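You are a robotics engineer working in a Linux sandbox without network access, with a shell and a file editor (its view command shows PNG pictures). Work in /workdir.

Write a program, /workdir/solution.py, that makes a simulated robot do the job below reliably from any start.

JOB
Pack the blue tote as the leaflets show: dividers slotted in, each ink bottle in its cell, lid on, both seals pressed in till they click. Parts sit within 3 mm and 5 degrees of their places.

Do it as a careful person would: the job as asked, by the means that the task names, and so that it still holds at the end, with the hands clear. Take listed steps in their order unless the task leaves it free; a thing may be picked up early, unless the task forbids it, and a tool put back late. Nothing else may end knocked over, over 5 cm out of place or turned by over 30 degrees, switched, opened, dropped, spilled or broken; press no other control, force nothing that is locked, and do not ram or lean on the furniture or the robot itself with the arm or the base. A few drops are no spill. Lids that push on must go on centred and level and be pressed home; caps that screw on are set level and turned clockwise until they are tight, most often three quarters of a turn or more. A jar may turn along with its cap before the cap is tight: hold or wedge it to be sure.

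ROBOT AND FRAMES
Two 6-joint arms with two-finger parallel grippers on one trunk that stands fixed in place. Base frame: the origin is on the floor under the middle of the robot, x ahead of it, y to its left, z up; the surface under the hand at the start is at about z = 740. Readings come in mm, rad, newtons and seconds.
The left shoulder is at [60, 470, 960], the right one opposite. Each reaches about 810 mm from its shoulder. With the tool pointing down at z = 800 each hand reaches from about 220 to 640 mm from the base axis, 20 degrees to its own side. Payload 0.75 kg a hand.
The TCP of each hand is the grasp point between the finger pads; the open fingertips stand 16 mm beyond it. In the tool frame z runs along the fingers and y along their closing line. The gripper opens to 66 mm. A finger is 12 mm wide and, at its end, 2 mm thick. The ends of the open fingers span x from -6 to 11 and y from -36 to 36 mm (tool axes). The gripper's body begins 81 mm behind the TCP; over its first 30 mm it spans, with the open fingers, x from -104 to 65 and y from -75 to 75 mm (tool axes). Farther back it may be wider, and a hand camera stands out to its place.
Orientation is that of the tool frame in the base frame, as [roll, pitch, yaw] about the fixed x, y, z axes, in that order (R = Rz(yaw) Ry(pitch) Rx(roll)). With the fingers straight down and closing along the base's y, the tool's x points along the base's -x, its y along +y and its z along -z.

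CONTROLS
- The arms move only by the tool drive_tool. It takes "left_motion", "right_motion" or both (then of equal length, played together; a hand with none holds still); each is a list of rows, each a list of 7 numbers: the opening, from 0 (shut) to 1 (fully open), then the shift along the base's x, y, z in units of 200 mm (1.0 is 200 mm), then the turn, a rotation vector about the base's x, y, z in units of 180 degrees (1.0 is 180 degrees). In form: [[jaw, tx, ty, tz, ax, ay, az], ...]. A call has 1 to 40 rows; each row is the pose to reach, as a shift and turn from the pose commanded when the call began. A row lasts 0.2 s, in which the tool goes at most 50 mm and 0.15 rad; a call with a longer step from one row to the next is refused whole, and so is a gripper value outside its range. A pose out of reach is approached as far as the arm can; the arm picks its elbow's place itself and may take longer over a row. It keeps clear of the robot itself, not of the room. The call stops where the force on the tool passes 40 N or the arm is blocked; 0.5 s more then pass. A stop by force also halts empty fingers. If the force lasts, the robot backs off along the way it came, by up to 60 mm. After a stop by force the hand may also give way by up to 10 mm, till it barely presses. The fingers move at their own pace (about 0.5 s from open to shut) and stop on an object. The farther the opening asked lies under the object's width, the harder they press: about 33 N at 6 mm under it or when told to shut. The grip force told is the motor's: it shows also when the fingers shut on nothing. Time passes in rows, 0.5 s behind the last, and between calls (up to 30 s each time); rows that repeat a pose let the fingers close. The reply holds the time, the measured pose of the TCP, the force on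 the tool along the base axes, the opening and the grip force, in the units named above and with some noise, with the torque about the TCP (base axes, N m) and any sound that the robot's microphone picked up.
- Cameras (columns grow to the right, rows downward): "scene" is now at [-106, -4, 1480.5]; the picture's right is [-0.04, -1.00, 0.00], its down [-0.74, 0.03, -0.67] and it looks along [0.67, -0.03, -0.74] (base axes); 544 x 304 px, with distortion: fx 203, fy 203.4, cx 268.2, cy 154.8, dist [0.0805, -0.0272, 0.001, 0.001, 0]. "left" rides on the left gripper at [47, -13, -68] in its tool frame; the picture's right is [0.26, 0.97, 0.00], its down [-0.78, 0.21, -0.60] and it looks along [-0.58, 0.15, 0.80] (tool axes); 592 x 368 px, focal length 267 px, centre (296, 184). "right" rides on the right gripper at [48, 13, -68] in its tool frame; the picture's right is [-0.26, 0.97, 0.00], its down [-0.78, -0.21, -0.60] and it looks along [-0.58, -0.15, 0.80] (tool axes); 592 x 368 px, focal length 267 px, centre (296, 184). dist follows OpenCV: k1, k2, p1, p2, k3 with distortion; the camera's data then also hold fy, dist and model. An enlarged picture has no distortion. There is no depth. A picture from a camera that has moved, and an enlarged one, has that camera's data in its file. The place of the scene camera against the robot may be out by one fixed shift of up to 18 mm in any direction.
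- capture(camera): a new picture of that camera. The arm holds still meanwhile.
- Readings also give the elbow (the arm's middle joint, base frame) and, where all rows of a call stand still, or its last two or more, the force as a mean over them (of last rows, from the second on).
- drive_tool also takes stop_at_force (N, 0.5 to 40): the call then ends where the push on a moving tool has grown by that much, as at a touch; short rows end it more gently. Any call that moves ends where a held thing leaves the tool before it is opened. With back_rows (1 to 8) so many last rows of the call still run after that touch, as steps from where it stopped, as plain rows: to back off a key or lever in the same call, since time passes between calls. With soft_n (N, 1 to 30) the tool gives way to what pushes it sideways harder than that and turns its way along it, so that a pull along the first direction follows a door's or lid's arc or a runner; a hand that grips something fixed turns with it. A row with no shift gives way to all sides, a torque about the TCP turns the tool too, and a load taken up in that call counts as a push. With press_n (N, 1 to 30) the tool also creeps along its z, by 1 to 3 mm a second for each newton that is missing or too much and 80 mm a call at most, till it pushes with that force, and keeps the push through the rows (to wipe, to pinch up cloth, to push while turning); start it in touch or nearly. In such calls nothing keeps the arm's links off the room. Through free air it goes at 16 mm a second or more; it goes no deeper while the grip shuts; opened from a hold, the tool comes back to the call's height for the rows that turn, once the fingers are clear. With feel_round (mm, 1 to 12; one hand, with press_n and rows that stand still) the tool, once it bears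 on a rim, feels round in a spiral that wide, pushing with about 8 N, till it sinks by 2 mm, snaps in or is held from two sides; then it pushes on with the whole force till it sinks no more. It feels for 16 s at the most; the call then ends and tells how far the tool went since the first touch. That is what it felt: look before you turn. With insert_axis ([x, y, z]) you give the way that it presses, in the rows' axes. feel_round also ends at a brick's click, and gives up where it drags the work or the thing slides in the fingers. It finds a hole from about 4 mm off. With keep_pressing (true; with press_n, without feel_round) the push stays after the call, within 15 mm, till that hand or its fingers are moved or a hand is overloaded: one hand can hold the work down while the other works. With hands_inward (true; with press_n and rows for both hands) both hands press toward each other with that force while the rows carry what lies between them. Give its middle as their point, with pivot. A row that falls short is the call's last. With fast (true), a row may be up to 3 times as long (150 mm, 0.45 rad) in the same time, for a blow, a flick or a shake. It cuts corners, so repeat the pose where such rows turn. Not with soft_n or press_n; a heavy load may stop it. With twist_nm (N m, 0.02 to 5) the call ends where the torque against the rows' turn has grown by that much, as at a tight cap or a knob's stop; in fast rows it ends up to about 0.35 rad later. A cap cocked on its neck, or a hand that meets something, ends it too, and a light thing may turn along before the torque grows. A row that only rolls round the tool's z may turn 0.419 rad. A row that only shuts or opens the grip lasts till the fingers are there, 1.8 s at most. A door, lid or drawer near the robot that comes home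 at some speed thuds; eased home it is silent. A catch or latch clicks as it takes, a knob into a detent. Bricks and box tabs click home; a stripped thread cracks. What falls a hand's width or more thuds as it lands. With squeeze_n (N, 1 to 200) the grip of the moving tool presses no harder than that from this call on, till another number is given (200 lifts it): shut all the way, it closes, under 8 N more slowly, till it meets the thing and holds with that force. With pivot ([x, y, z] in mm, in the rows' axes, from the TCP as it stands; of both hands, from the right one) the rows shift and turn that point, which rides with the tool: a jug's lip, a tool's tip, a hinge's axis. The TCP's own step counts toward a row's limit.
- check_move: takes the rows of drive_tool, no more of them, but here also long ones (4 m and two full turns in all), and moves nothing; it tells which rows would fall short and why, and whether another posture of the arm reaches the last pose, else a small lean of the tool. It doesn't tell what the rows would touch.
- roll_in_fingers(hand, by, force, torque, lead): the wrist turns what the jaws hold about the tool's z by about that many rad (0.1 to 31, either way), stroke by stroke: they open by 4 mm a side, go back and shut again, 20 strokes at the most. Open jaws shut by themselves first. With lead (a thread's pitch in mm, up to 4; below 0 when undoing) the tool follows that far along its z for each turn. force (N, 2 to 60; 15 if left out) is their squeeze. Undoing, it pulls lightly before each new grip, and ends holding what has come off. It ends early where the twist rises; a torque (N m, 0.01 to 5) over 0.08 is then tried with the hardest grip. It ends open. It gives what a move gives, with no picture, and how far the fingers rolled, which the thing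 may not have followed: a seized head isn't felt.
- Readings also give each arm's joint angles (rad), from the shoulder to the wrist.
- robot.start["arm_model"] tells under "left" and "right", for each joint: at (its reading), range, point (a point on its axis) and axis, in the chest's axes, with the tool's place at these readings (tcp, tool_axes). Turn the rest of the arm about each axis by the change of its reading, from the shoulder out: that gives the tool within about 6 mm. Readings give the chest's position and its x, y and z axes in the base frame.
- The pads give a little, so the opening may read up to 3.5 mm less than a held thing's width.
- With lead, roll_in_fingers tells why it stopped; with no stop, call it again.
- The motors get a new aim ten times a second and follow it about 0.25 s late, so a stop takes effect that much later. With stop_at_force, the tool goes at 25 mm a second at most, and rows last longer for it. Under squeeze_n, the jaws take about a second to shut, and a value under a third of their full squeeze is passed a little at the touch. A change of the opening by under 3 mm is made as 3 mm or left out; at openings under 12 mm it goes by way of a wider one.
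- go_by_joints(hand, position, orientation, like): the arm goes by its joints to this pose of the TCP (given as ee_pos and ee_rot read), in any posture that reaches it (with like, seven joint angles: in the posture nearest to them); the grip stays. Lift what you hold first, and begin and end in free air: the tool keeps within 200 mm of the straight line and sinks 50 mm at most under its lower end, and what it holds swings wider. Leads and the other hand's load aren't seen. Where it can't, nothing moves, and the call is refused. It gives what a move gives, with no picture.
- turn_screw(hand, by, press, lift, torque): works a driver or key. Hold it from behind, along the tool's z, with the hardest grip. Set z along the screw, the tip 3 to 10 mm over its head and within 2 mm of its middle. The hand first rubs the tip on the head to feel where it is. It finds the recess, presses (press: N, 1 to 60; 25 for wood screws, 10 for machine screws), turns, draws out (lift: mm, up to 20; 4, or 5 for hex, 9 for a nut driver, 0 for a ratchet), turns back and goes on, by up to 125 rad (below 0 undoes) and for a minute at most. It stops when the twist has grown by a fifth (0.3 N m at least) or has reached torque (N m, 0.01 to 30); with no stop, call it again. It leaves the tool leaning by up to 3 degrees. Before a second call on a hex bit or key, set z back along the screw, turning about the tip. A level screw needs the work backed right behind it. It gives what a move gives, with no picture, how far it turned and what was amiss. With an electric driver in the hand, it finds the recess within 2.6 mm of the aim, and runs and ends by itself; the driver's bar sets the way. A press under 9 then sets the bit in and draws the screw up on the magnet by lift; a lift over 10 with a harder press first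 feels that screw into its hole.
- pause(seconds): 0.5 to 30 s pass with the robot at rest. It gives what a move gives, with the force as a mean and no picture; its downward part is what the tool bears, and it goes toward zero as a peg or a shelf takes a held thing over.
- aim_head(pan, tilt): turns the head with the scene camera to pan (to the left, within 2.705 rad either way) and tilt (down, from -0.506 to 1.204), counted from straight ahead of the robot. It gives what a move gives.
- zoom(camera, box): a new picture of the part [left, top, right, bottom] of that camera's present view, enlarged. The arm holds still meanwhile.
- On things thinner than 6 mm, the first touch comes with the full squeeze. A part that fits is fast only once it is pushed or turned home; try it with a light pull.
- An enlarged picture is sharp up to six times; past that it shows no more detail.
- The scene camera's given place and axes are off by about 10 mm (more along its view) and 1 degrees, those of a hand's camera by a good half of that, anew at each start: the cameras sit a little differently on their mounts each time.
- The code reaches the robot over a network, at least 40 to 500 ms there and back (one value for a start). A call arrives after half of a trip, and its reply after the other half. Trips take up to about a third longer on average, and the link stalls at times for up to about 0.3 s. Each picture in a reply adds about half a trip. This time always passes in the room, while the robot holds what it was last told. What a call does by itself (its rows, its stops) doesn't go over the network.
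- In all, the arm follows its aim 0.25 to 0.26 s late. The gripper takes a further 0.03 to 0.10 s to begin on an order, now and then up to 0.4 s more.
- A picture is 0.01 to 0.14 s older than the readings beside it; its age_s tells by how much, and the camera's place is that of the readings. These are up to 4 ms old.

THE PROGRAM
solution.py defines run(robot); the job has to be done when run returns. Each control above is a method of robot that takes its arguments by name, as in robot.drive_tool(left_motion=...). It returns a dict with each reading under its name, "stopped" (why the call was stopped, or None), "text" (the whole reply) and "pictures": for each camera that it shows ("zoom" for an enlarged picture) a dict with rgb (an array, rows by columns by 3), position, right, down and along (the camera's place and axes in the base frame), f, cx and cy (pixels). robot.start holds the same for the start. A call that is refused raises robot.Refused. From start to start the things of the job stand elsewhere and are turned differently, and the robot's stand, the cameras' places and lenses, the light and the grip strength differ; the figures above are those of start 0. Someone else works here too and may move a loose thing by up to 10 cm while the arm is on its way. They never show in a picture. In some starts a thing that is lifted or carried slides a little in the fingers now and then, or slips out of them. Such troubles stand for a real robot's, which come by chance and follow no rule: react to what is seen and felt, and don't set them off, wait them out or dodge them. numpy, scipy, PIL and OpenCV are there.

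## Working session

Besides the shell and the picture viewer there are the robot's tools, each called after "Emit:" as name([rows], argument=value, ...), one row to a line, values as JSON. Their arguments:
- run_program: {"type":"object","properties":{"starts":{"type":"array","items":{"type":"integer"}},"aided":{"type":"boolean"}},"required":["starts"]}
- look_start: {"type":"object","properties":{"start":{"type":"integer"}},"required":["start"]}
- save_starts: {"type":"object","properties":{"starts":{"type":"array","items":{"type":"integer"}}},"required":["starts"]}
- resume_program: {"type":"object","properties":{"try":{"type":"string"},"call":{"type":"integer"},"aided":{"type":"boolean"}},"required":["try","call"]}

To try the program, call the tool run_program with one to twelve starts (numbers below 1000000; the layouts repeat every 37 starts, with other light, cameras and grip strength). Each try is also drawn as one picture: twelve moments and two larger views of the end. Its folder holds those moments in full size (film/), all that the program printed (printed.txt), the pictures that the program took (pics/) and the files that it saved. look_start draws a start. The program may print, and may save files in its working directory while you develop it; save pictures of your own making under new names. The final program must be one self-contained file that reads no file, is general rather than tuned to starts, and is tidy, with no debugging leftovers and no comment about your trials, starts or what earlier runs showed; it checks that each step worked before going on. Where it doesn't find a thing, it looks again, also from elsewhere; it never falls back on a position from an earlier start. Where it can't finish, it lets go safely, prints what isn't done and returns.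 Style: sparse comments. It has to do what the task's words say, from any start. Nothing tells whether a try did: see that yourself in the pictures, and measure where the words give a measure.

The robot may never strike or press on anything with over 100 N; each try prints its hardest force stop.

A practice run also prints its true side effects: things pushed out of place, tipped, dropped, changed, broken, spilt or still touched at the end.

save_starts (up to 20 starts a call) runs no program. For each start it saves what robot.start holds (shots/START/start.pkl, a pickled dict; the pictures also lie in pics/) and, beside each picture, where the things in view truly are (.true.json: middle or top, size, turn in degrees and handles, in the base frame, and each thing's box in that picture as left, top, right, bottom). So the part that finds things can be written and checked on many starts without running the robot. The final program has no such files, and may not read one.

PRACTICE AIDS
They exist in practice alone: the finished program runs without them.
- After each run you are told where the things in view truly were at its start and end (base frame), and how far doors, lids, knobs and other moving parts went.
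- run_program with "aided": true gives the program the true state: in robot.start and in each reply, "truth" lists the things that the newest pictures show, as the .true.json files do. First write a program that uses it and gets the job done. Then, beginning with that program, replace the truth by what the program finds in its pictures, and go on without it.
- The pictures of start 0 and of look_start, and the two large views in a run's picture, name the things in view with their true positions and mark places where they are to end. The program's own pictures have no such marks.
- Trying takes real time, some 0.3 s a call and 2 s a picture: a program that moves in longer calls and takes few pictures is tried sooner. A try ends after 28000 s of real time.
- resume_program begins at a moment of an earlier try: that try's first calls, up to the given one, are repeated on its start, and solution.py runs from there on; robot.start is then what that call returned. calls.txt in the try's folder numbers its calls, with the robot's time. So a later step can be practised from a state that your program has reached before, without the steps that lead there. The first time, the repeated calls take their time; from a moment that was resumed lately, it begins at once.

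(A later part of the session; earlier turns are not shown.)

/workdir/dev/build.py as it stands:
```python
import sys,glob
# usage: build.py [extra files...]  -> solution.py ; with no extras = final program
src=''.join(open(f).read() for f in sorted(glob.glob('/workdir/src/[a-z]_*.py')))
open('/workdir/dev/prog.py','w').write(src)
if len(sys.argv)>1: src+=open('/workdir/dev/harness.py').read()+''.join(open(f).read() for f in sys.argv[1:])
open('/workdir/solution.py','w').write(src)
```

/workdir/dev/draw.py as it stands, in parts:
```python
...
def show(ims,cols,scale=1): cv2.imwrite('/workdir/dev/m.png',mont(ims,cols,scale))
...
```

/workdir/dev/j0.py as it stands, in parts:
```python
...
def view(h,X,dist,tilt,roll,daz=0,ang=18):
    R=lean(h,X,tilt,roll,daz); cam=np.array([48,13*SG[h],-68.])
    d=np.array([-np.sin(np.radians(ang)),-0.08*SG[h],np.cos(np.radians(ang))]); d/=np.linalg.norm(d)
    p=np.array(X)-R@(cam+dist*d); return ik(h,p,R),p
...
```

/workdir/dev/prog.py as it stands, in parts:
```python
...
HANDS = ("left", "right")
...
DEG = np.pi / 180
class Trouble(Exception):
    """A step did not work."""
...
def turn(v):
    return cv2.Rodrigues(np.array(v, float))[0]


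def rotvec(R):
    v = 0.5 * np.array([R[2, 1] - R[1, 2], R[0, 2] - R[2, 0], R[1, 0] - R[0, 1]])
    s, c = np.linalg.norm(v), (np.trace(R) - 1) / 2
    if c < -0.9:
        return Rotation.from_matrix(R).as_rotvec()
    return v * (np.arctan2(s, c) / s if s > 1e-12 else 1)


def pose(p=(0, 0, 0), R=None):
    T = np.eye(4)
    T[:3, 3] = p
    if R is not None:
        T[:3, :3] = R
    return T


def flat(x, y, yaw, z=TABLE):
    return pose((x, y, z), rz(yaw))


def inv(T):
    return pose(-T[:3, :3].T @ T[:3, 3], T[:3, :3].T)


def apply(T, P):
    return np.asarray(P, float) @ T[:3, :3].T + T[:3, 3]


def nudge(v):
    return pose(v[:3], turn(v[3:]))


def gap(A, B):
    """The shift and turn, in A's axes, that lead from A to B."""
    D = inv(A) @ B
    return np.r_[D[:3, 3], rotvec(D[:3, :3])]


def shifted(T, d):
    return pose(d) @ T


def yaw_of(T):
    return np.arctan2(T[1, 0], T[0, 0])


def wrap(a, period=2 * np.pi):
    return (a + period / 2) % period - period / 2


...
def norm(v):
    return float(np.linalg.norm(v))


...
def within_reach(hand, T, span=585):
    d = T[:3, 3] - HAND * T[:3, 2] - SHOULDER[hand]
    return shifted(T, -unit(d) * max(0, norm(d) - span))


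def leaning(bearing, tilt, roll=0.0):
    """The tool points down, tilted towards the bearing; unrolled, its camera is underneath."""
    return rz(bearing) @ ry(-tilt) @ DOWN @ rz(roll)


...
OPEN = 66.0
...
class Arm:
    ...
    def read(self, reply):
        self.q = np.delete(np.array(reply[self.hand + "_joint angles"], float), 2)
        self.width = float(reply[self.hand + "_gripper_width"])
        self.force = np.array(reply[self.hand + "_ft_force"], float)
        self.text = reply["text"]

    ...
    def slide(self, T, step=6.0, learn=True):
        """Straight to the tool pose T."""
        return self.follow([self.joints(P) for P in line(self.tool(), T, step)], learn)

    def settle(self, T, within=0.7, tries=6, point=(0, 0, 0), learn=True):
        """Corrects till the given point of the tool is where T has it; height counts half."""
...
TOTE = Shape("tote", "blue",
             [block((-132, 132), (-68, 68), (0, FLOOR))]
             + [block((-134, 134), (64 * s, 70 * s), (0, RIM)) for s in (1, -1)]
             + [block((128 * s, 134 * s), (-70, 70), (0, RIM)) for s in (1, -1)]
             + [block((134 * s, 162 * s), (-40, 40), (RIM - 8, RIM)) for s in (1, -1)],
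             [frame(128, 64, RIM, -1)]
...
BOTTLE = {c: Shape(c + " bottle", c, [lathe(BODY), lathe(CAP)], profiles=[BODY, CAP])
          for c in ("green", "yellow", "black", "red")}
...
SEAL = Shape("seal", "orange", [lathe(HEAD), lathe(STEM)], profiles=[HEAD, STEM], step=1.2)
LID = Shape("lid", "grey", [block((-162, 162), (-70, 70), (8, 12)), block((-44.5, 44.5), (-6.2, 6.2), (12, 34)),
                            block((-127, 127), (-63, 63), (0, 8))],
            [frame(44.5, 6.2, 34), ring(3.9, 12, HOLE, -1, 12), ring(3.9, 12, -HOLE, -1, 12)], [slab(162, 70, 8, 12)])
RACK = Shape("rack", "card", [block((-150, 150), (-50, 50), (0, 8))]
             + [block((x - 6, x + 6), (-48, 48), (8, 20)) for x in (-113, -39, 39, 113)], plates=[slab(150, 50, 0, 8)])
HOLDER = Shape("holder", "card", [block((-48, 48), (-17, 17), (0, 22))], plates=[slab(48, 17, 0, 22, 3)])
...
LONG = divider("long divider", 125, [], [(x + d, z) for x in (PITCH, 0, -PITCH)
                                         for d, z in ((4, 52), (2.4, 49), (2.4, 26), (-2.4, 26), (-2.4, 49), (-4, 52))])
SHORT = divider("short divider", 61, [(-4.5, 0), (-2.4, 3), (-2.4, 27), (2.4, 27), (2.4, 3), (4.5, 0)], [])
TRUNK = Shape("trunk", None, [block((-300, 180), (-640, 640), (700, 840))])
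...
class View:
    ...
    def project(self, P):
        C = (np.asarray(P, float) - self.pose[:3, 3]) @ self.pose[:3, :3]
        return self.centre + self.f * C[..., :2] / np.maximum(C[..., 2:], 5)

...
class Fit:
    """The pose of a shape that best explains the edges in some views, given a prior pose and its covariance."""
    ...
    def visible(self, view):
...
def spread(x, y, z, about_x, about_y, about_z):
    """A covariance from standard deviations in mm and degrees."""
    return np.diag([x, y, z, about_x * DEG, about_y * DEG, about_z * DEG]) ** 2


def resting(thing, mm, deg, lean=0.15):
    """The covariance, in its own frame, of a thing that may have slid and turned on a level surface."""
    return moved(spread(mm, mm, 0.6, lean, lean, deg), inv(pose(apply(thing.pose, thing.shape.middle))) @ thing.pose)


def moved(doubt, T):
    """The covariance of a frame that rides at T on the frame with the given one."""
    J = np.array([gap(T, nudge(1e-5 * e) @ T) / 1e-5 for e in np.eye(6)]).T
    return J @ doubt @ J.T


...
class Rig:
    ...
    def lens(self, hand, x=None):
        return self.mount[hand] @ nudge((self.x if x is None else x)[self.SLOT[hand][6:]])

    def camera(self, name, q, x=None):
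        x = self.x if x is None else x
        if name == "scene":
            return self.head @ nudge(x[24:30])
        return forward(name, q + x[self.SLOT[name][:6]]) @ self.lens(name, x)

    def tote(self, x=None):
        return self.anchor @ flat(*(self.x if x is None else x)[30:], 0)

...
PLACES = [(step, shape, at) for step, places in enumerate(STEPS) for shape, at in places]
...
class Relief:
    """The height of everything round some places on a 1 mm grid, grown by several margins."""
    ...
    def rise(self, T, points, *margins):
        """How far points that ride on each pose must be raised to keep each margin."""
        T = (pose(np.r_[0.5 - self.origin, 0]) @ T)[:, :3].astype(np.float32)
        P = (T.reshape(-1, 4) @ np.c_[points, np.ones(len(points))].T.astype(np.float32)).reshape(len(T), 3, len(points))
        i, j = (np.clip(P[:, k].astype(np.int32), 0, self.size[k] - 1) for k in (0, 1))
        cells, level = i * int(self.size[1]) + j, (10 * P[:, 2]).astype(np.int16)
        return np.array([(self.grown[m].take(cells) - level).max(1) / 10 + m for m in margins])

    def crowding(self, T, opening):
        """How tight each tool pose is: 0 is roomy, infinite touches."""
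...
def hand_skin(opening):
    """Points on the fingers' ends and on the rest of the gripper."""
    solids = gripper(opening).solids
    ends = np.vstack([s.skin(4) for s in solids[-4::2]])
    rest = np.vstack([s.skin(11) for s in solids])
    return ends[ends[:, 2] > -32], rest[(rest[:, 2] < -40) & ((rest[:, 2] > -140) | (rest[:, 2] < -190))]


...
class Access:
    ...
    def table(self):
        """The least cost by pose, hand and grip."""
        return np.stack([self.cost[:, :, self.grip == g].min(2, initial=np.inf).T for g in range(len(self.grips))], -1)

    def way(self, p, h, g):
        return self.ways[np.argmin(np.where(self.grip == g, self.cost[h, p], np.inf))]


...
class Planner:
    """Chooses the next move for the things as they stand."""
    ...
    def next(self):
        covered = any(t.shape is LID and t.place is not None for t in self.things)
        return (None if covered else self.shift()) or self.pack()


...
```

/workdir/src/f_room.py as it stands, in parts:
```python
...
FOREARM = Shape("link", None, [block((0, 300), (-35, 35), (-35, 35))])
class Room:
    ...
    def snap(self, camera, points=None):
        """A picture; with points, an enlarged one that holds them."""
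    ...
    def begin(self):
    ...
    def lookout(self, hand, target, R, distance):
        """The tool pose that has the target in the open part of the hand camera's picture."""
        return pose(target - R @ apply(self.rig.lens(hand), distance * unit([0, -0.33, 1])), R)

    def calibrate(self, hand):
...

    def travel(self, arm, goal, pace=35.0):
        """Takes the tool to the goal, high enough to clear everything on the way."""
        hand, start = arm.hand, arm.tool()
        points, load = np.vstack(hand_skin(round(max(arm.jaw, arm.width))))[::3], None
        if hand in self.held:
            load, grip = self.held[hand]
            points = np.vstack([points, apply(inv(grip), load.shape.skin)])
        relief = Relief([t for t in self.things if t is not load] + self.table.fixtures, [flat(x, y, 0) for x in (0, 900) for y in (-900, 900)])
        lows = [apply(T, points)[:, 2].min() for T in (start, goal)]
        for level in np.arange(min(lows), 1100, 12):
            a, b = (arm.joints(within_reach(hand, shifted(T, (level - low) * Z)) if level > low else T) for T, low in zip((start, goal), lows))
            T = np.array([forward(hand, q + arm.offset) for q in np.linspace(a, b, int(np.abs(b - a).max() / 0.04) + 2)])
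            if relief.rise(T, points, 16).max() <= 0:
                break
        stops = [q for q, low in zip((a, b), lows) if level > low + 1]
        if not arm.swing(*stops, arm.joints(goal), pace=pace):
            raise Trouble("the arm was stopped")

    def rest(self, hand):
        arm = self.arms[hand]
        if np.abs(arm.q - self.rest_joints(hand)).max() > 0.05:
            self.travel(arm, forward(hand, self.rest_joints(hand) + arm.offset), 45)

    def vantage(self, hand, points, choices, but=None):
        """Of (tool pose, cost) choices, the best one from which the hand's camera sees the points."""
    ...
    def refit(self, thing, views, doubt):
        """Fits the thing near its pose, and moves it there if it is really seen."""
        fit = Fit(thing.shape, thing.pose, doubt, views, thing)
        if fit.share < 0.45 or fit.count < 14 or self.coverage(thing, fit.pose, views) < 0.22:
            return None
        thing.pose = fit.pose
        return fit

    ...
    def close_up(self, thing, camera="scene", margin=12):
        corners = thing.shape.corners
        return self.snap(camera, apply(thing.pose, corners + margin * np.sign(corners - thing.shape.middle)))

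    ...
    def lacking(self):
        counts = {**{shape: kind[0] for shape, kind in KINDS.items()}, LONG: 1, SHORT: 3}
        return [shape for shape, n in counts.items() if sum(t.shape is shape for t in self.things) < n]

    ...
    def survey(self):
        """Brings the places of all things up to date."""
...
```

View /workdir/start0/pics/000_scene.png

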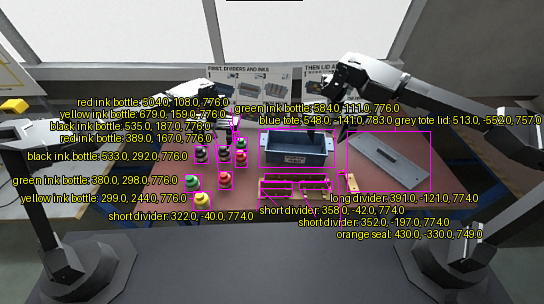

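```bash
cd /workdir; mkdir -p bak; cp -r src bak/src_0120
python - <<'E'
import re
p='src/f_room.py'; s=open(p).read()
old=s[s.index("    def travel(self"):s.index("        lows = [apply")]
new='''    def bulk(self, arm):
        """Points on the gripper and its load, and the things that they have to clear."""
        points, load = np.vstack(hand_skin(round(max(arm.jaw, arm.width))))[::3], None
        if arm.hand in self.held:
            load, grip = self.held[arm.hand]
            points = np.vstack([points, apply(inv(grip), load.shape.skin)])
        return points, [t for t in self.things if t is not load] + self.table.fixtures

    def above(self, arm, T, margin=8):
        """The lowest tool pose over T that is clear of everything."""
        points, things = self.bulk(arm)
        return shifted(T, max(0, Relief(things, T).rise(T[None], points, margin).max()) * Z)

    def travel(self, arm, goal, pace=35.0):
        """Takes the tool to the goal, high enough to clear everything on the way."""
        hand, start = arm.hand, arm.tool()
        points, things = self.bulk(arm)
        relief = Relief(things, [flat(x, y, 0) for x in (0, 900) for y in (-900, 900)])
'''
s=s.replace(old,new); open(p,'w').write(s)
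E
cat > src/g_work.py <<'E'


# ---------------------------------------------------------------- handling

MASS = {LONG: 0.03, SHORT: 0.015, LID: 0.15, SEAL: 0.0, TOTE: 0.0, **{b: 0.1 for b in BOTTLE.values()}}


def must(done, what):
    if not done:
        raise Trouble(what)


class Packer(Room):
    """Carries out the planner's moves."""

    def inspect(self, arm, thing, R, doubt):
        """Looks at the thing from close by, with the tool turned as nearly like R as may be."""
        P = apply(thing.pose, thing.shape.core)
        P = P[P[:, 2] >= np.median(P[:, 2])]
        upright = rotvec(leaning(np.arctan2(R[1, 2], R[0, 2]), 0) @ leaning(np.arctan2(R[1, 2], R[0, 2]), np.arccos(-R[2, 2])).T)
        near = 130 + 0.7 * thing.shape.radius
        choices = [(self.lookout(arm.hand, P.mean(0), turn(s * upright) @ R, near + d), d / 60 + 2 * s * norm(upright))
                   for d in (0, 30, 70, 120, 180) for s in (0, 0.35, 0.7, 1)]
        T = self.vantage(arm.hand, P, choices, thing)
        if T is None:
            return self.refit(thing, [self.close_up(thing)], doubt)
        self.travel(arm, T)
        return self.refit(thing, [self.close_up(thing, arm.hand)], doubt)

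    def grasp(self, move):
        arm, thing = self.arms[move.hand], move.thing
        arm.jaw = OPEN
        must(self.inspect(arm, thing, (thing.pose @ move.take)[:3, :3], resting(thing, 2, 2)), f"the {thing.name} is not where it was")
        T = thing.pose @ move.take
        relief = Relief([t for t in self.things if t is not thing] + self.table.fixtures, T)
        arm.jaw = move.width + min((20, 14, 9), key=lambda more: relief.crowding(T[None], move.width + more)[0])
        over = self.above(arm, T, 16)
        self.travel(arm, within_reach(arm.hand, over, 595))
        near = shifted(T, min(over[2, 3] - T[2, 3], 25) * Z)
        must(arm.slide(near), "the hand was stopped")
        arm.settle(near, 1.0)
        must(arm.slide(T, learn=False), "the hand was stopped")
        must(norm(arm.settle(T, 0.8, 3, learn=False)) < 3, f"the hand does not get round the {thing.name}")
        grip = inv(thing.pose) @ arm.tool()
        must(-4 < arm.grip(0) - move.width < 2.5, f"the {thing.name} is not between the fingers")
        slip = gap(move.take, grip) * [1, 0, 1, 0, 1, 0]
        self.held[arm.hand] = thing, move.take @ nudge(slip)
        arm.load = MASS[thing.shape]

    def release(self, arm, width):
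        thing, grip = self.held.pop(arm.hand)
        arm.load = 0.0
        arm.grip(width + 9)
        self.withdraw(arm)

    def withdraw(self, arm):
        over = within_reach(arm.hand, self.above(arm, arm.tool(), 8), 595)
        must(arm.slide(shifted(over, 3 * Z), 8, learn=False), "the hand was stopped")

    def register(self, view):
        """Corrects the view's pose by the tote, or by the lid once that is on."""
        mark = next((t for t in self.things if t.shape is LID and t.place is not None), self.tote)
        doubt = moved(spread(1.2, 1.2, 1, 0.25, 0.25, 0.3), pose(-mark.shape.middle))
        fit = Fit(mark.shape, mark.pose, doubt, [view], mark)
        if fit.share > 0.5 and fit.count > 20:
            view.pose = mark.pose @ inv(fit.pose) @ view.pose
            return True
        return False

    def sight(self, arm, at_tote):
        """Measures how the load sits in the fingers; gives the tool's true pose in that which the arm tells."""
        thing, grip = self.held[arm.hand]
        own = self.snap(arm.hand)
        points = [apply(t.pose, t.shape.corners) for t in ([thing, self.tote] if at_tote else [thing])]
        views = [own, self.snap("scene", np.vstack(points))]
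        told = own.pose @ inv(self.rig.lens(arm.hand))
        if at_tote:
            must([v for v in views if self.register(v)], "the tote is not where it was")
        tool = own.pose @ inv(self.rig.lens(arm.hand))
        for play in (1, 4):
            doubt = moved(spread(2 * play, 0.4, 2 * play, 0.7, 3 * play, 0.7), inv(grip))
            fit = Fit(thing.shape, tool @ inv(grip), doubt, views, thing)
            if fit.share > 0.5 and fit.count > 15:
                self.held[arm.hand] = thing, inv(fit.pose) @ tool
                return inv(told) @ tool
        raise Trouble(f"the {thing.name} is not seen in the hand")

    def holding_at(self, arm, goal, move):
        """The tool pose that has the load at the goal, turned about its own axis as was planned."""
        grip = self.held[arm.hand][1]
        return goal @ move.leave @ inv(move.take) @ grip

    def lower(self, arm, T, deeper=3.0):
        """Lowers the load till it stands; tells how far above its place it stays."""
        must(arm.slide(shifted(T, -deeper * Z), 4, learn=False), "the hand was stopped")
        return arm.tool()[2, 3] - T[2, 3]

    def carry(self, move):
        arm, thing = self.arms[move.hand], move.thing
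        at_tote = move.place is not None
        self.withdraw(arm)
        hover = lambda error: self.above(arm, self.holding_at(arm, move.goal, move) @ inv(error))
        self.travel(arm, hover(np.eye(4)), 25)
        error = self.sight(arm, at_tote)
        T = self.holding_at(arm, move.goal, move) @ inv(error)
        tip = apply(inv(T), move.goal[:3, 3])
        arm.settle(hover(error), point=tip)
        if at_tote and thing.shape not in (LID, SEAL):
            entry = shifted(T, 64 * Z)
            arm.slide(entry, 4)
            arm.settle(entry, point=tip)
        short = self.lower(arm, T)
        self.release(arm, move.width)
        thing.pose, thing.place = move.goal @ move.leave @ inv(move.take), move.place
        return short

    def drag(self, move):
        arm = self.arms[move.hand]
        start = arm.tool()
        packed = [(t, inv(self.tote.pose) @ t.pose) for t in self.things if t.place is not None]
        must(arm.slide(move.goal @ inv(self.tote.pose) @ start, 4, learn=False), "the tote does not slide")
        self.tote.pose = move.goal
        self.release(arm, move.width)
        self.rest(arm.hand)
        must(self.refit(self.tote, [self.close_up(self.tote, margin=25)], resting(self.tote, 8, 4)), "the tote is not to be seen")
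        for thing, at in packed:
            thing.pose = self.tote.pose @ at

    def perform(self, move):
        self.grasp(move)
        return self.drag(move) if move.thing is self.tote else self.carry(move)
E
cat > dev/x_common.py <<'E'
import types, sys, copyreg
_m = types.ModuleType('prog'); _m.__dict__.update(globals()); sys.modules['prog'] = _m
for _c in list(globals().values()):
    if isinstance(_c, type) and _c.__module__ == __name__: _c.__module__ = 'prog'
_SH = {s.name: s for s in [TOTE, SEAL, LID, RACK, HOLDER, LONG, SHORT, TRUNK, FOREARM] + list(BOTTLE.values())}


class _P(pickle.Pickler):
    def persistent_id(s, o):
        if isinstance(o, Shape) and _SH.get(o.name) is o: return o.name
        if type(o).__name__ == 'Rec': return 'robot'


def dump(o, path):
    with open(path, 'wb') as f: _P(f).dump(o)


def load(path, R=None):
    class U(pickle.Unpickler):
        def persistent_load(s, i): return R if i == 'robot' else _SH[i]
    return U(open(path, 'rb')).load()


def cube(c, r):
    return np.asarray(c, float) + np.array(list(itertools.product((-r, r), repeat=3)))


def checkpoint(room):
    R = room.robot
    n = R.base + len([1 for l in R.log if not isinstance(l[2], str)])
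    last = room.last
    for v in last or []: v.maps = {}
    dump(room, 'room%d.pkl' % n)
    return n


def restore(R, run, n):
    import glob
    R.base = n
    return load(glob.glob('/workdir/runs/%s/room%d.pkl' % (run, n))[0], R)


KEY = {'rack': 'rack', 'holder': 'holder', 'lid': 'lid', 'tote': 'blue', 'seal': 'orange'}


def true_of(R, t):
    key, c = KEY.get(t.name, t.name.split()[0]), apply(t.pose, t.shape.middle)
    near = [o for o in R.truth or [] if key in o['name'] and not (key == 'orange' and 'holder' in o['name'])]
    return min(near, key=lambda o: norm(np.array(o['centre']) - c)) if near else None


def compare(room, R):
    """errors of the world model against the newest truth"""
    out = []
    for t in room.things:
        o = true_of(R, t)
        if o: out.append('%s%s' % (t.name[:3], (apply(t.pose, t.shape.middle) - o['centre']).round().astype(int)))
    return ' '.join(out)
E
cat > dev/harness.py <<'E'


# ================================================================ dev harness
import pickle, time, traceback, os, re


class Rec:
    def __init__(s, robot):
        s.__dict__.update(r=robot, log=[], start=robot.start, Refused=robot.Refused, truth=robot.start.get('truth'), t=0, base=0)
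        s.out = open('log.txt', 'w', buffering=1)

    def say(s, *a):
        print(*a, file=s.out)

    def __getattr__(s, name):
        if name.startswith('__'): raise AttributeError(name)
        f = getattr(s.r, name)
        def call(**k):
            try:
                r = f(**k)
            except s.r.Refused as e:
                s.log.append((name, k, str(e))); s.say('  REFUSED', name, e); raise
            s.log.append((name, k, {a: b for a, b in r.items() if a != 'pictures'}))
            if r.get('truth'): s.truth = r['truth']
            if r.get('time_s'): s.t = r['time_s']
            if r.get('stopped'): s.say('  STOP', s.base + len(s.log), r['stopped'])
            extra = [l for l in r.get('text', '').split('\n') if re.search('sound|click|heard|thud', l, re.I)]
            if extra: s.say('  SOUND', s.base + len(s.log), extra)
            return r
        return call

    def save(s):
        pickle.dump(s.log, open('rec.pkl', 'wb'))


np.set_printoptions(precision=1, suppress=True, linewidth=170)
E
cat > dev/x_spy.py <<'E'


def spy(R):
    """logs the fits and the steps, and keeps a drawing of each fit"""
    os.makedirs('fits', exist_ok=True)
    init, count = Fit.__init__, [0]
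    def fit_init(s, shape, prior, doubt, views, but=None):
        init(s, shape, prior, doubt, views, but)
        if not R.__dict__.get('verbose'): return
        count[0] += 1
        d = gap(prior @ pose(shape.middle), s.pose @ pose(shape.middle)); d[3:] /= DEG
        sd = np.sqrt(np.diag(moved(s.doubt, pose(shape.middle)))) * [1, 1, 1, 57, 57, 57] if s.count else ''
        R.say('   fit%d %s %s n%s s%.2f d%s sd%s' % (count[0], shape.name[:6], '+'.join(v.camera[0] for v in views), s.matched, s.share, d, sd))
        for k, v in enumerate(views):
            im = cv2.resize(v.rgb[:, :, ::-1].astype(np.uint8), None, fx=1.5, fy=1.5, interpolation=cv2.INTER_CUBIC)
            E = s.visible(v)
            for p in v.project(apply(s.pose, E[:, :3])) * 1.5:
                cv2.circle(im, (int((p[0] - .5) * 16), int((p[1] - .5) * 16)), 14, (0, 255, 0) if shape.colour != 'green' else (255, 0, 255), -1, cv2.LINE_AA, 4)
            cv2.imwrite('fits/%d_%d.jpg' % (count[0], k), im)
    Fit.__init__ = fit_init
    def wrap_method(cls, name, show):
        f = getattr(cls, name)
        def g(s, *a, **k):
            r = f(s, *a, **k)
            if R.__dict__.get('verbose'): R.say('  ', name, show(s, a, r))
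            return r
        setattr(cls, name, g)
    wrap_method(Arm, 'settle', lambda s, a, r: '%s F%s' % (r, s.force))
    wrap_method(Arm, 'grip', lambda s, a, r: '%.1f' % r)
    wrap_method(Packer, 'lower', lambda s, a, r: '%s miss%s F%s' % (r, (a[0].tool() - a[1])[:3, 3], a[0].force))


def describe(m):
    T, G = m.thing.pose @ m.take, m.goal @ m.leave
    return '%s %s %s->%s place %s cost %.1f tilt %d,%d' % (m.hand, m.thing.name, m.thing.pose[:2, 3].round(), m.goal[:2, 3].round(), m.place, m.cost,
                                                           np.arccos(-T[2, 2]) / DEG, np.arccos(-G[2, 2]) / DEG)


def report(room, R, thing):
    """true pose of a thing in the tote's true frame"""
    R.capture(camera='scene')
    o, t = true_of(R, thing), true_of(R, room.tote)
    if o and t:
        T = flat(*t['centre'][:2], yaw_of(room.tote.pose) + wrap(t['yaw'] * DEG - yaw_of(room.tote.pose), np.pi))
        at = apply(inv(T), o['centre']) - apply(PLACES[thing.place][2], thing.shape.middle) if thing.place is not None else o['centre'] - apply(thing.pose, thing.shape.middle)
        R.say('   TRUE', thing.name, at, 'tilt', o.get('tilt'), 'yaw', round(wrap(o['yaw'] - t['yaw'], 90), 1), 'tote', t['centre'], t['yaw'])
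E
cat > dev/x_4.py <<'E'


def run(robot):
    R = Rec(robot); spy(R)
    try:
        room = Packer(R); room.begin()
        for hand in HANDS: room.calibrate(hand)
        for n in range(7):
            room.survey(); R.verbose = 1
            R.say('CHECKPOINT', checkpoint(room), 't', R.t, 'lacking', [s.name for s in room.lacking()])
            t0 = time.process_time(); m = Planner(room.things, room.table).next()
            R.say(describe(m), 'cpu %.0f' % (time.process_time() - t0))
            room.perform(m); room.rest(m.hand); report(room, R, m.thing); R.verbose = 0
    except Exception:
        R.say(traceback.format_exc()[-700:])
    R.save()
E
python dev/build.py dev/x_common.py dev/x_spy.py dev/x_4.py; python -c "import solution"; cat shots/0/pics/000_scene.true.json | head -c 700
```

```text
{"time_s": 0.0, "things": [{"name": "blue tote", "centre": [548.0, -141.0, 783.0], "size": [324.0, 140.0, 86.0], "yaw": -97.0, "tilt": 0, "foot_top_z": [740.0, 826.0], "box": [259, 129, 334, 167]}, {"name": "long divider", "centre": [391.0, -121.0, 774.0], "size": [250.0, 4.0, 52.0], "yaw": -92.0, "tilt": 0, "foot_top_z": [748.0, 800.0], "box": [264, 173, 326, 182]}, {"name": "short divider", "centre": [358.0, -42.0, 774.0], "size": [122.0, 4.0, 52.0], "yaw": -92.0, "tilt": 0, "foot_top_z": [748.0, 800.0], "box": [260, 181, 292, 188]}, {"name": "short divider", "centre": [352.0, -197.0, 774.0], "size": [122.0, 4.0, 52.0], "yaw": -92.0, "tilt": 0, "foot_top_z": [748.0, 800.0], "box": [299, 18
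```

Emit:
run_program(starts=[111,117,114], aided=true)

```text
start 111: the program ran to its end; ended at 377 s after 153 calls; force stops 1, the hardest at 40 N; side effects: tote short2 is still touched; picture: runs/021_start111/film.png
truly, at the start (base frame, mm): blue tote middle [548.0, -141.0, 783.0], turned -97.0 degrees; long divider middle [391.0, -121.0, 774.0], turned -92.0 degrees; short divider middle [358.0, -42.0, 774.0], turned -92.0 degrees; short divider middle [352.0, -198.0, 774.0], turned -92.0 degrees; short divider middle [322.0, -40.0, 774.0], turned -92.0 degrees; red ink bottle middle [389.0, 167.0, 776.0], turned 71.0 degrees; black ink bottle middle [535.0, 186.0, 776.0], turned 91.0 degrees; yellow ink bottle middle [679.0, 159.0, 776.0], turned 86.0 degrees; green ink bottle middle [584.0, 110.0, 776.0], turned 177.0 degrees; green ink bottle middle [380.0, 298.0, 776.0], turned -160.0 degrees; yellow ink bottle middle [299.0, 243.0, 776.0], turned -89.0 degrees; black ink bottle middle [533.0, 292.0, 776.0], turned -73.0 degrees; red ink bottle middle [504.0, 108.0, 776.0], turned -13.0 degrees; grey tote lid middle [512.0, -552.0, 757.0], turned -149.0 degrees; orange seal middle [637.0, -353.0, 749.0], turned 12.0 degrees; orange seal middle [430.0, -330.0, 749.0], turned -75.0 degrees
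truly, at the end (base frame, mm): blue tote middle [515.0, -160.0, 783.0], turned -86.0 degrees; long divider middle [515.0, -158.0, 799.0], turned -86.0 degrees; short divider middle [359.0, -42.0, 774.0], turned -93.0 degrees; short divider middle [520.0, -224.0, 809.0], turned 4.0 degrees; short divider middle [520.0, -162.0, 840.0], turned -172.0 degrees; red ink bottle middle [389.0, 167.0, 776.0], turned 71.0 degrees; black ink bottle middle [535.0, 186.0, 776.0], turned 91.0 degrees; yellow ink bottle middle [679.0, 159.0, 776.0], turned 86.0 degrees; green ink bottle middle [584.0, 110.0, 776.0], turned 177.0 degrees; green ink bottle middle [380.0, 298.0, 776.0], turned -160.0 degrees; yellow ink bottle middle [299.0, 243.0, 776.0], turned -89.0 degrees; black ink bottle middle [533.0, 292.0, 776.0], turned -73.0 degrees; red ink bottle middle [504.0, 108.0, 776.0], turned -13.0 degrees; grey tote lid middle [512.0, -552.0, 757.0], turned -149.0 degrees; orange seal middle [637.0, -353.0, 749.0], turned 12.0 degrees; orange seal middle [430.0, -330.0, 749.0], turned -75.0 degrees

start 117: the program ran to its end; ended at 519 s after 223 calls; force stops 0; side effects: none; picture: runs/021_start117/film.png
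truly, at the start (base frame, mm): blue tote middle [528.0, -9.0, 783.0], turned 91.0 degrees; long divider middle [355.0, -8.0, 774.0], turned -92.0 degrees; short divider middle [322.0, 72.0, 774.0], turned -92.0 degrees; short divider middle [315.0, -84.0, 774.0], turned -92.0 degrees; short divider middle [286.0, 73.0, 774.0], turned -92.0 degrees; red ink bottle middle [592.0, 207.0, 776.0], turned -50.0 degrees; black ink bottle middle [422.0, 235.0, 776.0], turned 96.0 degrees; yellow ink bottle middle [510.0, 196.0, 776.0], turned -90.0 degrees; green ink bottle middle [597.0, 303.0, 776.0], turned -153.0 degrees; green ink bottle middle [595.0, 399.0, 776.0], turned 83.0 degrees; yellow ink bottle middle [503.0, 443.0, 776.0], turned -77.0 degrees; black ink bottle middle [340.0, 217.0, 776.0], turned -90.0 degrees; red ink bottle middle [367.0, 316.0, 776.0], turned -66.0 degrees; grey tote lid middle [444.0, -360.0, 757.0], turned 177.0 degrees; orange seal middle [430.0, -249.0, 749.0], turned 25.0 degrees; orange seal middle [517.0, -226.0, 749.0], turned -173.0 degrees
truly, at the end (base frame, mm): blue tote middle [472.0, 7.0, 783.0], turned 80.0 degrees; long divider middle [472.0, 7.0, 770.0], turned -100.0 degrees; short divider middle [472.0, 7.0, 770.0], turned 171.0 degrees; short divider middle [461.0, -56.0, 770.0], turned -10.0 degrees; short divider middle [483.0, 71.0, 770.0], turned -10.0 degrees; red ink bottle middle [592.0, 207.0, 776.0], turned -50.0 degrees; black ink bottle middle [445.0, 42.0, 780.0], turned 101.0 degrees; yellow ink bottle middle [510.0, 196.0, 776.0], turned -90.0 degrees; green ink bottle middle [597.0, 303.0, 776.0], turned -153.0 degrees; green ink bottle middle [595.0, 399.0, 776.0], turned 83.0 degrees; yellow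 ink bottle middle [503.0, 443.0, 776.0], turned -77.0 degrees; black ink bottle middle [340.0, 217.0, 776.0], turned -90.0 degrees; red ink bottle middle [346.0, 402.0, 776.0], turned -69.0 degrees; grey tote lid middle [444.0, -360.0, 757.0], turned 177.0 degrees; orange seal middle [430.0, -249.0, 749.0], turned 25.0 degrees; orange seal middle [517.0, -226.0, 749.0], turned -173.0 degrees

start 114: the program ran to its end; ended at 515 s after 242 calls; force stops 0; side effects: none; picture: runs/021_start114/film.png
truly, at the start (base frame, mm): blue tote middle [483.0, 61.0, 783.0], turned -93.0 degrees; long divider middle [354.0, 45.0, 774.0], turned -93.0 degrees; short divider middle [322.0, 124.0, 774.0], turned -93.0 degrees; short divider middle [315.0, -32.0, 774.0], turned -93.0 degrees; short divider middle [286.0, 126.0, 774.0], turned -93.0 degrees; red ink bottle middle [303.0, 257.0, 776.0], turned -96.0 degrees; black ink bottle middle [445.0, 382.0, 776.0], turned -103.0 degrees; yellow ink bottle middle [632.0, 203.0, 776.0], turned 176.0 degrees; green ink bottle middle [318.0, 464.0, 776.0], turned 171.0 degrees; green ink bottle middle [476.0, 493.0, 776.0], turned 122.0 degrees; yellow ink bottle middle [537.0, 272.0, 776.0], turned 96.0 degrees; black ink bottle middle [574.0, 352.0, 776.0], turned -75.0 degrees; red ink bottle middle [565.0, 504.0, 776.0], turned -18.0 degrees; grey tote lid middle [449.0, -331.0, 757.0], turned 2.0 degrees; orange seal middle [513.0, -146.0, 749.0], turned -47.0 degrees; orange seal middle [435.0, -189.0, 749.0], turned 122.0 degrees
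truly, at the end (base frame, mm): blue tote middle [458.0, 98.0, 783.0], turned -98.0 degrees; long divider middle [459.0, 98.0, 770.0], turned -98.0 degrees; short divider middle [459.0, 98.0, 770.0], turned -8.0 degrees; short divider middle [450.0, 34.0, 770.0], turned -8.0 degrees; short divider middle [468.0, 161.0, 770.0], turned -8.0 degrees; red ink bottle middle [439.0, 197.0, 780.0], turned -105.0 degrees; black ink bottle middle [432.0, 133.0, 780.0], turned -121.0 degrees; yellow ink bottle middle [632.0, 203.0, 776.0], turned 176.0 degrees; green ink bottle middle [318.0, 464.0, 776.0], turned 171.0 degrees; green ink bottle middle [476.0, 493.0, 776.0], turned 122.0 degrees; yellow ink bottle middle [537.0, 272.0, 776.0], turned 96.0 degrees; black ink bottle middle [574.0, 352.0, 776.0], turned -75.0 degrees; red ink bottle middle [565.0, 504.0, 776.0], turned -18.0 degrees; grey tote lid middle [449.0, -331.0, 757.0], turned 2.0 degrees; orange seal middle [513.0, -146.0, 749.0], turned -47.0 degrees; orange seal middle [435.0, -189.0, 749.0], turned 122.0 degrees
```

```bash
cd /workdir; head -c 7500 runs/021_start111/log.txt; echo ....; grep -hv "fit\|settle" runs/021_start117/log.txt runs/021_start114/log.txt | cut -c1-150
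```

```text
CHECKPOINT 56 t 109.3 lacking []
right long divider [ 393. -116.]->[ 551. -134.] place 0 cost 0.5 tilt 17,18 cpu 6
   fit1 long d r n[104] s0.91 d[ 2.   0.6 -0.2  0.   0.  -0.2] sd[0.8 0.1 0.6 0.1 0.1 0.1]
   settle [-0.1 -0.1  0.9] F[-2.6 -1.7 -0.2]
   settle [-0.5 -0.5 -0.2] F[-1.  -1.4  0. ]
   grip 2.8
   fit2 tote r n[86] s1.00 d[-0.  -0.4 -0.5 -0.  -0.  -0.1] sd[1.2 0.1 0.1 0.2 0.2 0.1]
   fit3 tote s n[206] s1.00 d[-0.   0.   0.1 -0.1  0.  -0. ] sd[0.1 0.5 0.4 0.2 0.1 0.1]
   fit4 long d r+s n[32, 180] s0.95 d[-2.1 -0.  -0.1 -0.1 -0.2  0.3] sd[0.1 0.1 0.2 0.1 0.1 0.1]
   settle [-0.   0.1  0.8] F[ 3.4  2.3 -1.8]
   settle [ 0.3 -0.6  0.7] F[-10.7  -5.1  -1.3]
   lower 33.35142777385647 miss[ 9.1  5.5 33.4] F[-15.7  -8.6  22.5]
   grip 12.9
   TRUE long divider [ 1.2 -1.9 38. ] tilt 11 yaw -1.0 tote [557.0, -135.0, 783.0] -97.0
CHECKPOINT 85 t 192.3 lacking []
right short divider [ 356. -194.]->[ 553. -191.] place 3 cost 0.5 tilt 17,17 cpu 5
   fit5 short  r n[35] s0.56 d[ 1.  -5.  -0.1  0.  -0.  -0.5] sd[2.  0.1 0.6 0.1 0.1 0.1]
   settle [ 0.2 -0.4 -0.2] F[-0.8  0.1 -1.2]
   settle [ 0.2 -0.4 -0.2] F[-0.7 -0.6 -0.2]
   grip 2.8
   fit6 tote r n[142] s0.99 d[ 0.8 -0.6  0.3  0.1  0.  -0.3] sd[0.2 0.1 0.2 0.2 0.1 0. ]
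   fit7 tote s n[296] s1.00 d[-0.1 -0.1  0.1 -0.   0.  -0. ] sd[0.1 0.5 0.5 0.1 0.1 0.1]
   fit8 short  r+s n[40, 27] s0.91 d[-0.3 -0.1 -1.9 -0.  -4.6 -0.1] sd[0.2 0.1 0.7 0.1 0.4 0.1]
   settle [-0.4 -0.1  0.6] F[-0.9 -0.2  0.2]
   settle [ 0.  -0.3 -1.1] F[-5.8 -2.7 -2.6]
   lower 45.37310044859146 miss[15.1  5.5 45.4] F[-10.6  -6.7  27.9]
   grip 12.9
   TRUE short divider [-0.3 -0.7 44. ] tilt 5 yaw 0.0 tote [570.0, -128.0, 783.0] -96.0
CHECKPOINT 114 t 263.9 lacking []
right tote [ 573. -119.]->[ 500. -160.] place None cost 0.3 tilt 18,18 cpu 13
   fit9 tote r n[243] s0.99 d[-0.4 -0.9 -0.5  0.  -0.  -0.2] sd[0.7 0.1 0.3 0.1 0.1 0.1]
   settle [-0.5 -0.5 -0.4] F[-2.1 -1.2 -1.1]
   settle [-0.4 -0.3  0.2] F[-3.6 -3.2 -1.2]
   grip 7.3
   grip 15.1
   fit10 tote s n[333] s0.99 d[-0.  -1.6 -0.1  0.  -0.   0.6] sd[0.3 0.5 0.5 0.1 0.1 0.1]
   TRUE tote [-3.6 -6.2  0.1] tilt 0 yaw 0.0 tote [498.0, -166.0, 783.0] -83.0
CHECKPOINT 129 t 314.6 lacking []
right short divider [322. -36.]->[ 502. -160.] place 1 cost 0.1 tilt 9,8 cpu 3
   fit11 short  r n[68] s0.97 d[ 1.8  0.5 -0.2  0.1 -0.  -0.3] sd[1.1 0.1 0.6 0.1 0.1 0.1]
   settle [ 0.1 -0.2 -0.6] F[-0.6 -0.6 -0.1]
   settle [0.4 0.1 0.1] F[-2.7 -4.   0.4]
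   grip 2.8
   fit12 tote r n[61] s0.52 d[-2.4 -0.4  1.7 -0.2 -0.1 -0.7] sd[0.4 0.2 0.2 0.2 0.2 0.1]
   fit13 tote s n[120] s0.40 d[-1.4 -1.6  1.3  0.1 -0.1 -0.2] sd[0.3 0.6 0.6 0.2 0.2 0.2]
   fit14 short  r+s n[28, 88] s0.88 d[ 1.5 -0.7  7.9 -0.1 -0.8 -0.5] sd[0.3 0.1 0.4 0.1 0.4 0.1]
   settle [-0.  -0.1  1.5] F[-7.3 -4.9 -0.1]
   settle [ 8.4 -0.4 10.5] F[-1.9 -4.6 13.8]
  STOP 153 stopped in row 17 (right hand): the force on the tool passed its limit at 40 N (the readings are from after the stop); the commanded pose is now the measured one
eport(room, R, m.thing); R.verbose = 0
    ~~~~~~~~~~~~^^^
  File "solution.py", line 1502, in perform
    return self.drag(move) if move.thing is self.tote else self.carry(move)
                                                           ~~~~~~~~~~^^^^^^
  File "solution.py", line 1483, in carry
    short = self.lower(arm, T)
  File "solution.py", line 1620, in g
    r = f(s, *a, **k)
  File "solution.py", line 1466, in lower
    must(arm.slide(shifted(T, -deeper * Z), 4, learn=False), "the hand was stopped")
    ~~~~^^^^^^^^^^^^^^^^^^^^^^^^^^^^^^^^^^^^^^^^^^^^^^^^^^^^^^^^^^^^^^^^^^^^^^^^^^^^
  File "solution.py", line 1381, in must
    raise Trouble(what)
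prog.Trouble: the hand was stopped

....
CHECKPOINT 57 t 110.8 lacking []
right tote [528.  -6.]->[460.  20.] place None cost 0.5 tilt 26,26 cpu 5
   grip 7.0
   grip 15.0
   TRUE tote [ 0.8 -3.6  0.1] tilt 0 yaw 0.0 tote [467.0, 9.0, 783.0] 80.0
CHECKPOINT 73 t 163.4 lacking []
left long divider [355.  -5.]->[466.  13.] place 0 cost 1.3 tilt 18,17 cpu 4
   grip 2.9
   lower -0.12203514434190765 miss[ 1.4  0.  -0.1] F[-10.   10.6   0.7]
   grip 12.8
   TRUE long divider [-1.  -0.2  1. ] tilt 0 yaw 0.0 tote [467.0, 9.0, 783.0] 80.0
CHECKPOINT 105 t 235.7 lacking []
left short divider [285.  75.]->[477.  76.] place 2 cost 0.5 tilt 9,8 cpu 4
   grip 2.9
   lower 0.4950086565958145 miss[ 1.3 -1.4  0.5] F[ 2.8 -4.   2.5]
   grip 12.8
   TRUE short divider [-0.2  1.1  1. ] tilt 0 yaw 0.0 tote [470.0, 7.0, 783.0] 80.0
CHECKPOINT 137 t 306.4 lacking []
right short divider [316. -82.]->[459. -53.] place 3 cost 0.7 tilt 9,8 cpu 4
   grip 2.9
   lower 0.08836998653941919 miss[-0.9  1.2  0.1] F[3.6 5.5 3.6]
   grip 12.8
   TRUE short divider [0.2 0.  1. ] tilt 0 yaw -1.0 tote [472.0, 7.0, 783.0] 81.0
CHECKPOINT 166 t 378.7 lacking []
left short divider [320.  74.]->[469.  10.] place 1 cost 1.6 tilt 8,8 cpu 4
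   grip 2.9
   lower -0.10766935630044827 miss[ 1.1 -1.2 -0.1] F[  9.4 -13.9   2.2]
   grip 12.8
   TRUE short divider [0. 0. 1.] tilt 0 yaw 1.0 tote [472.0, 7.0, 783.0] 80.0
CHECKPOINT 192 t 446.8 lacking []
left black bottle [419. 239.]->[442.  47.] place 9 cost 0.2 tilt 17,16 cpu 3
   grip 28.8
   lower -0.46750678582873206 miss[ 0.3 -1.5 -0.5] F[-2.4  3.8  2.4]
   grip 38.7
   TRUE black bottle [-2.2  0.2  0.7] tilt 0 yaw 21.0 tote [472.0, 7.0, 783.0] 80.0
CHECKPOINT 221 t 510.6 lacking []
left red bottle [363. 319.]->[452. 110.] place 8 cost 0.4 tilt 0,0 cpu 3
Traceback (most recent call last):
  File "solution.py", line 1655, in run
    room.perform(m); room.rest(m.hand); report(room, R, m.thing); R.verbose = 0
    ~~~~~~~~~~~~^^^
  File "solution.py", line 1501, in perform
    self.grasp(move)
    ~~~~~~~~~~^^^^^^
  File "solution.py", line 1404, in grasp
    must(self.inspect(arm, thing, (thing.pose @ move.take)[:3, :3], resting(thing, 2, 2)), f"the {thing.name} is not where it was")
    ~~~~^^^^^^^^^^^^^^^^^^^^^^^^^^^^^^^^^^^^^^^^^^^^^^^^^^^^^^^^^^^^^^^^^^^^^^^^^^^^^^^^^^^^^^^^^^^^^^^^^^^^^^^^^^^^^^^^^^^^^^^^^^^
  File "solution.py", line 1381, in must
    raise Trouble(what)
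prog.Trouble: the red bottle is not where it was

CHECKPOINT 57 t 107.9 lacking []
left tote [484.  57.]->[460. 100.] place None cost 0.1 tilt 8,8 cpu 3
   grip 7.2
   grip 15.0
   TRUE tote [-1.1  4.   0.1] tilt 0 yaw 0.0 tote [457.0, 99.0, 783.0] -98.0
CHECKPOINT 76 t 156.6 lacking []
left long divider [355.  42.]->[458.  95.] place 0 cost 2.2 tilt 0,0 cpu 3
   grip 2.9
   lower 1.0180136127411288 miss[ 1.  -0.1  1. ] F[-2.2  1.3  2.8]
   grip 12.9
   TRUE long divider [0. 0. 1.] tilt 0 yaw 0.0 tote [457.0, 99.0, 783.0] -98.0
CHECKPOINT 106 t 217.1 lacking []
left short divider [285. 126.]->[468. 158.] place 2 cost 0.2 tilt 8,8 cpu 2
   grip 2.9
   lower 1.417038160907623 miss[ 0.1 -0.1  1.4] F[-4.1  2.   3.2]
   grip 12.9
   TRUE short divider [-0.2 -1.1  1. ] tilt 0 yaw 0.0 tote [456.0, 99.0, 783.0] -98.0
CHECKPOINT 137 t 282.0 lacking []
left short divider [314. 122.]->[458.  95.] place 1 cost 0.4 tilt 9,9 cpu 3
   grip 2.9
   lower 2.015372931692923 miss[ 1.  -0.6  2. ] F[-2.1  1.   3. ]
   grip 12.9
   TRUE short divider [ 0.1 -1.   1. ] tilt 0 yaw 0.0 tote [457.0, 98.0, 783.0] -98.0
CHECKPOINT 168 t 348.4 lacking []
left short divider [315. -34.]->[448.  32.] place 3 cost 0.7 tilt 9,9 cpu 3
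   grip 2.9
   lower 1.646155485758868 miss[ 1.1 -1.8  1.6] F[-2.2  3.3  1.6]
   grip 12.9
   TRUE short divider [-0.5 -1.   1. ] tilt 0 yaw 0.0 tote [458.0, 98.0, 783.0] -98.0
CHECKPOINT 198 t 415.0 lacking []
left black bottle [449. 379.]->[431. 132.] place 9 cost 0.0 tilt 0,0 cpu 3
   grip 29.1
   lower 1.7973793918774845 miss[ 2.  -1.4  1.8] F[ 5.3 -4.7  4.6]
   grip 38.8
   TRUE black bottle [-1.  -1.9  0.7] tilt 0 yaw -23.0 tote [458.0, 98.0, 783.0] -98.0
CHECKPOINT 224 t 470.6 lacking []
left red bottle [306. 255.]->[441. 195.] place 8 cost 0.0 tilt 8,8 cpu 2
   grip 28.9
   lower 1.5698208533361822 miss[ 1.1 -1.1  1.6] F[-6.1  3.   1.9]
   grip 38.8
   TRUE red bottle [-1.1  0.1  0.7] tilt 0 yaw -7.0 tote [458.0, 98.0, 783.0] -98.0
```

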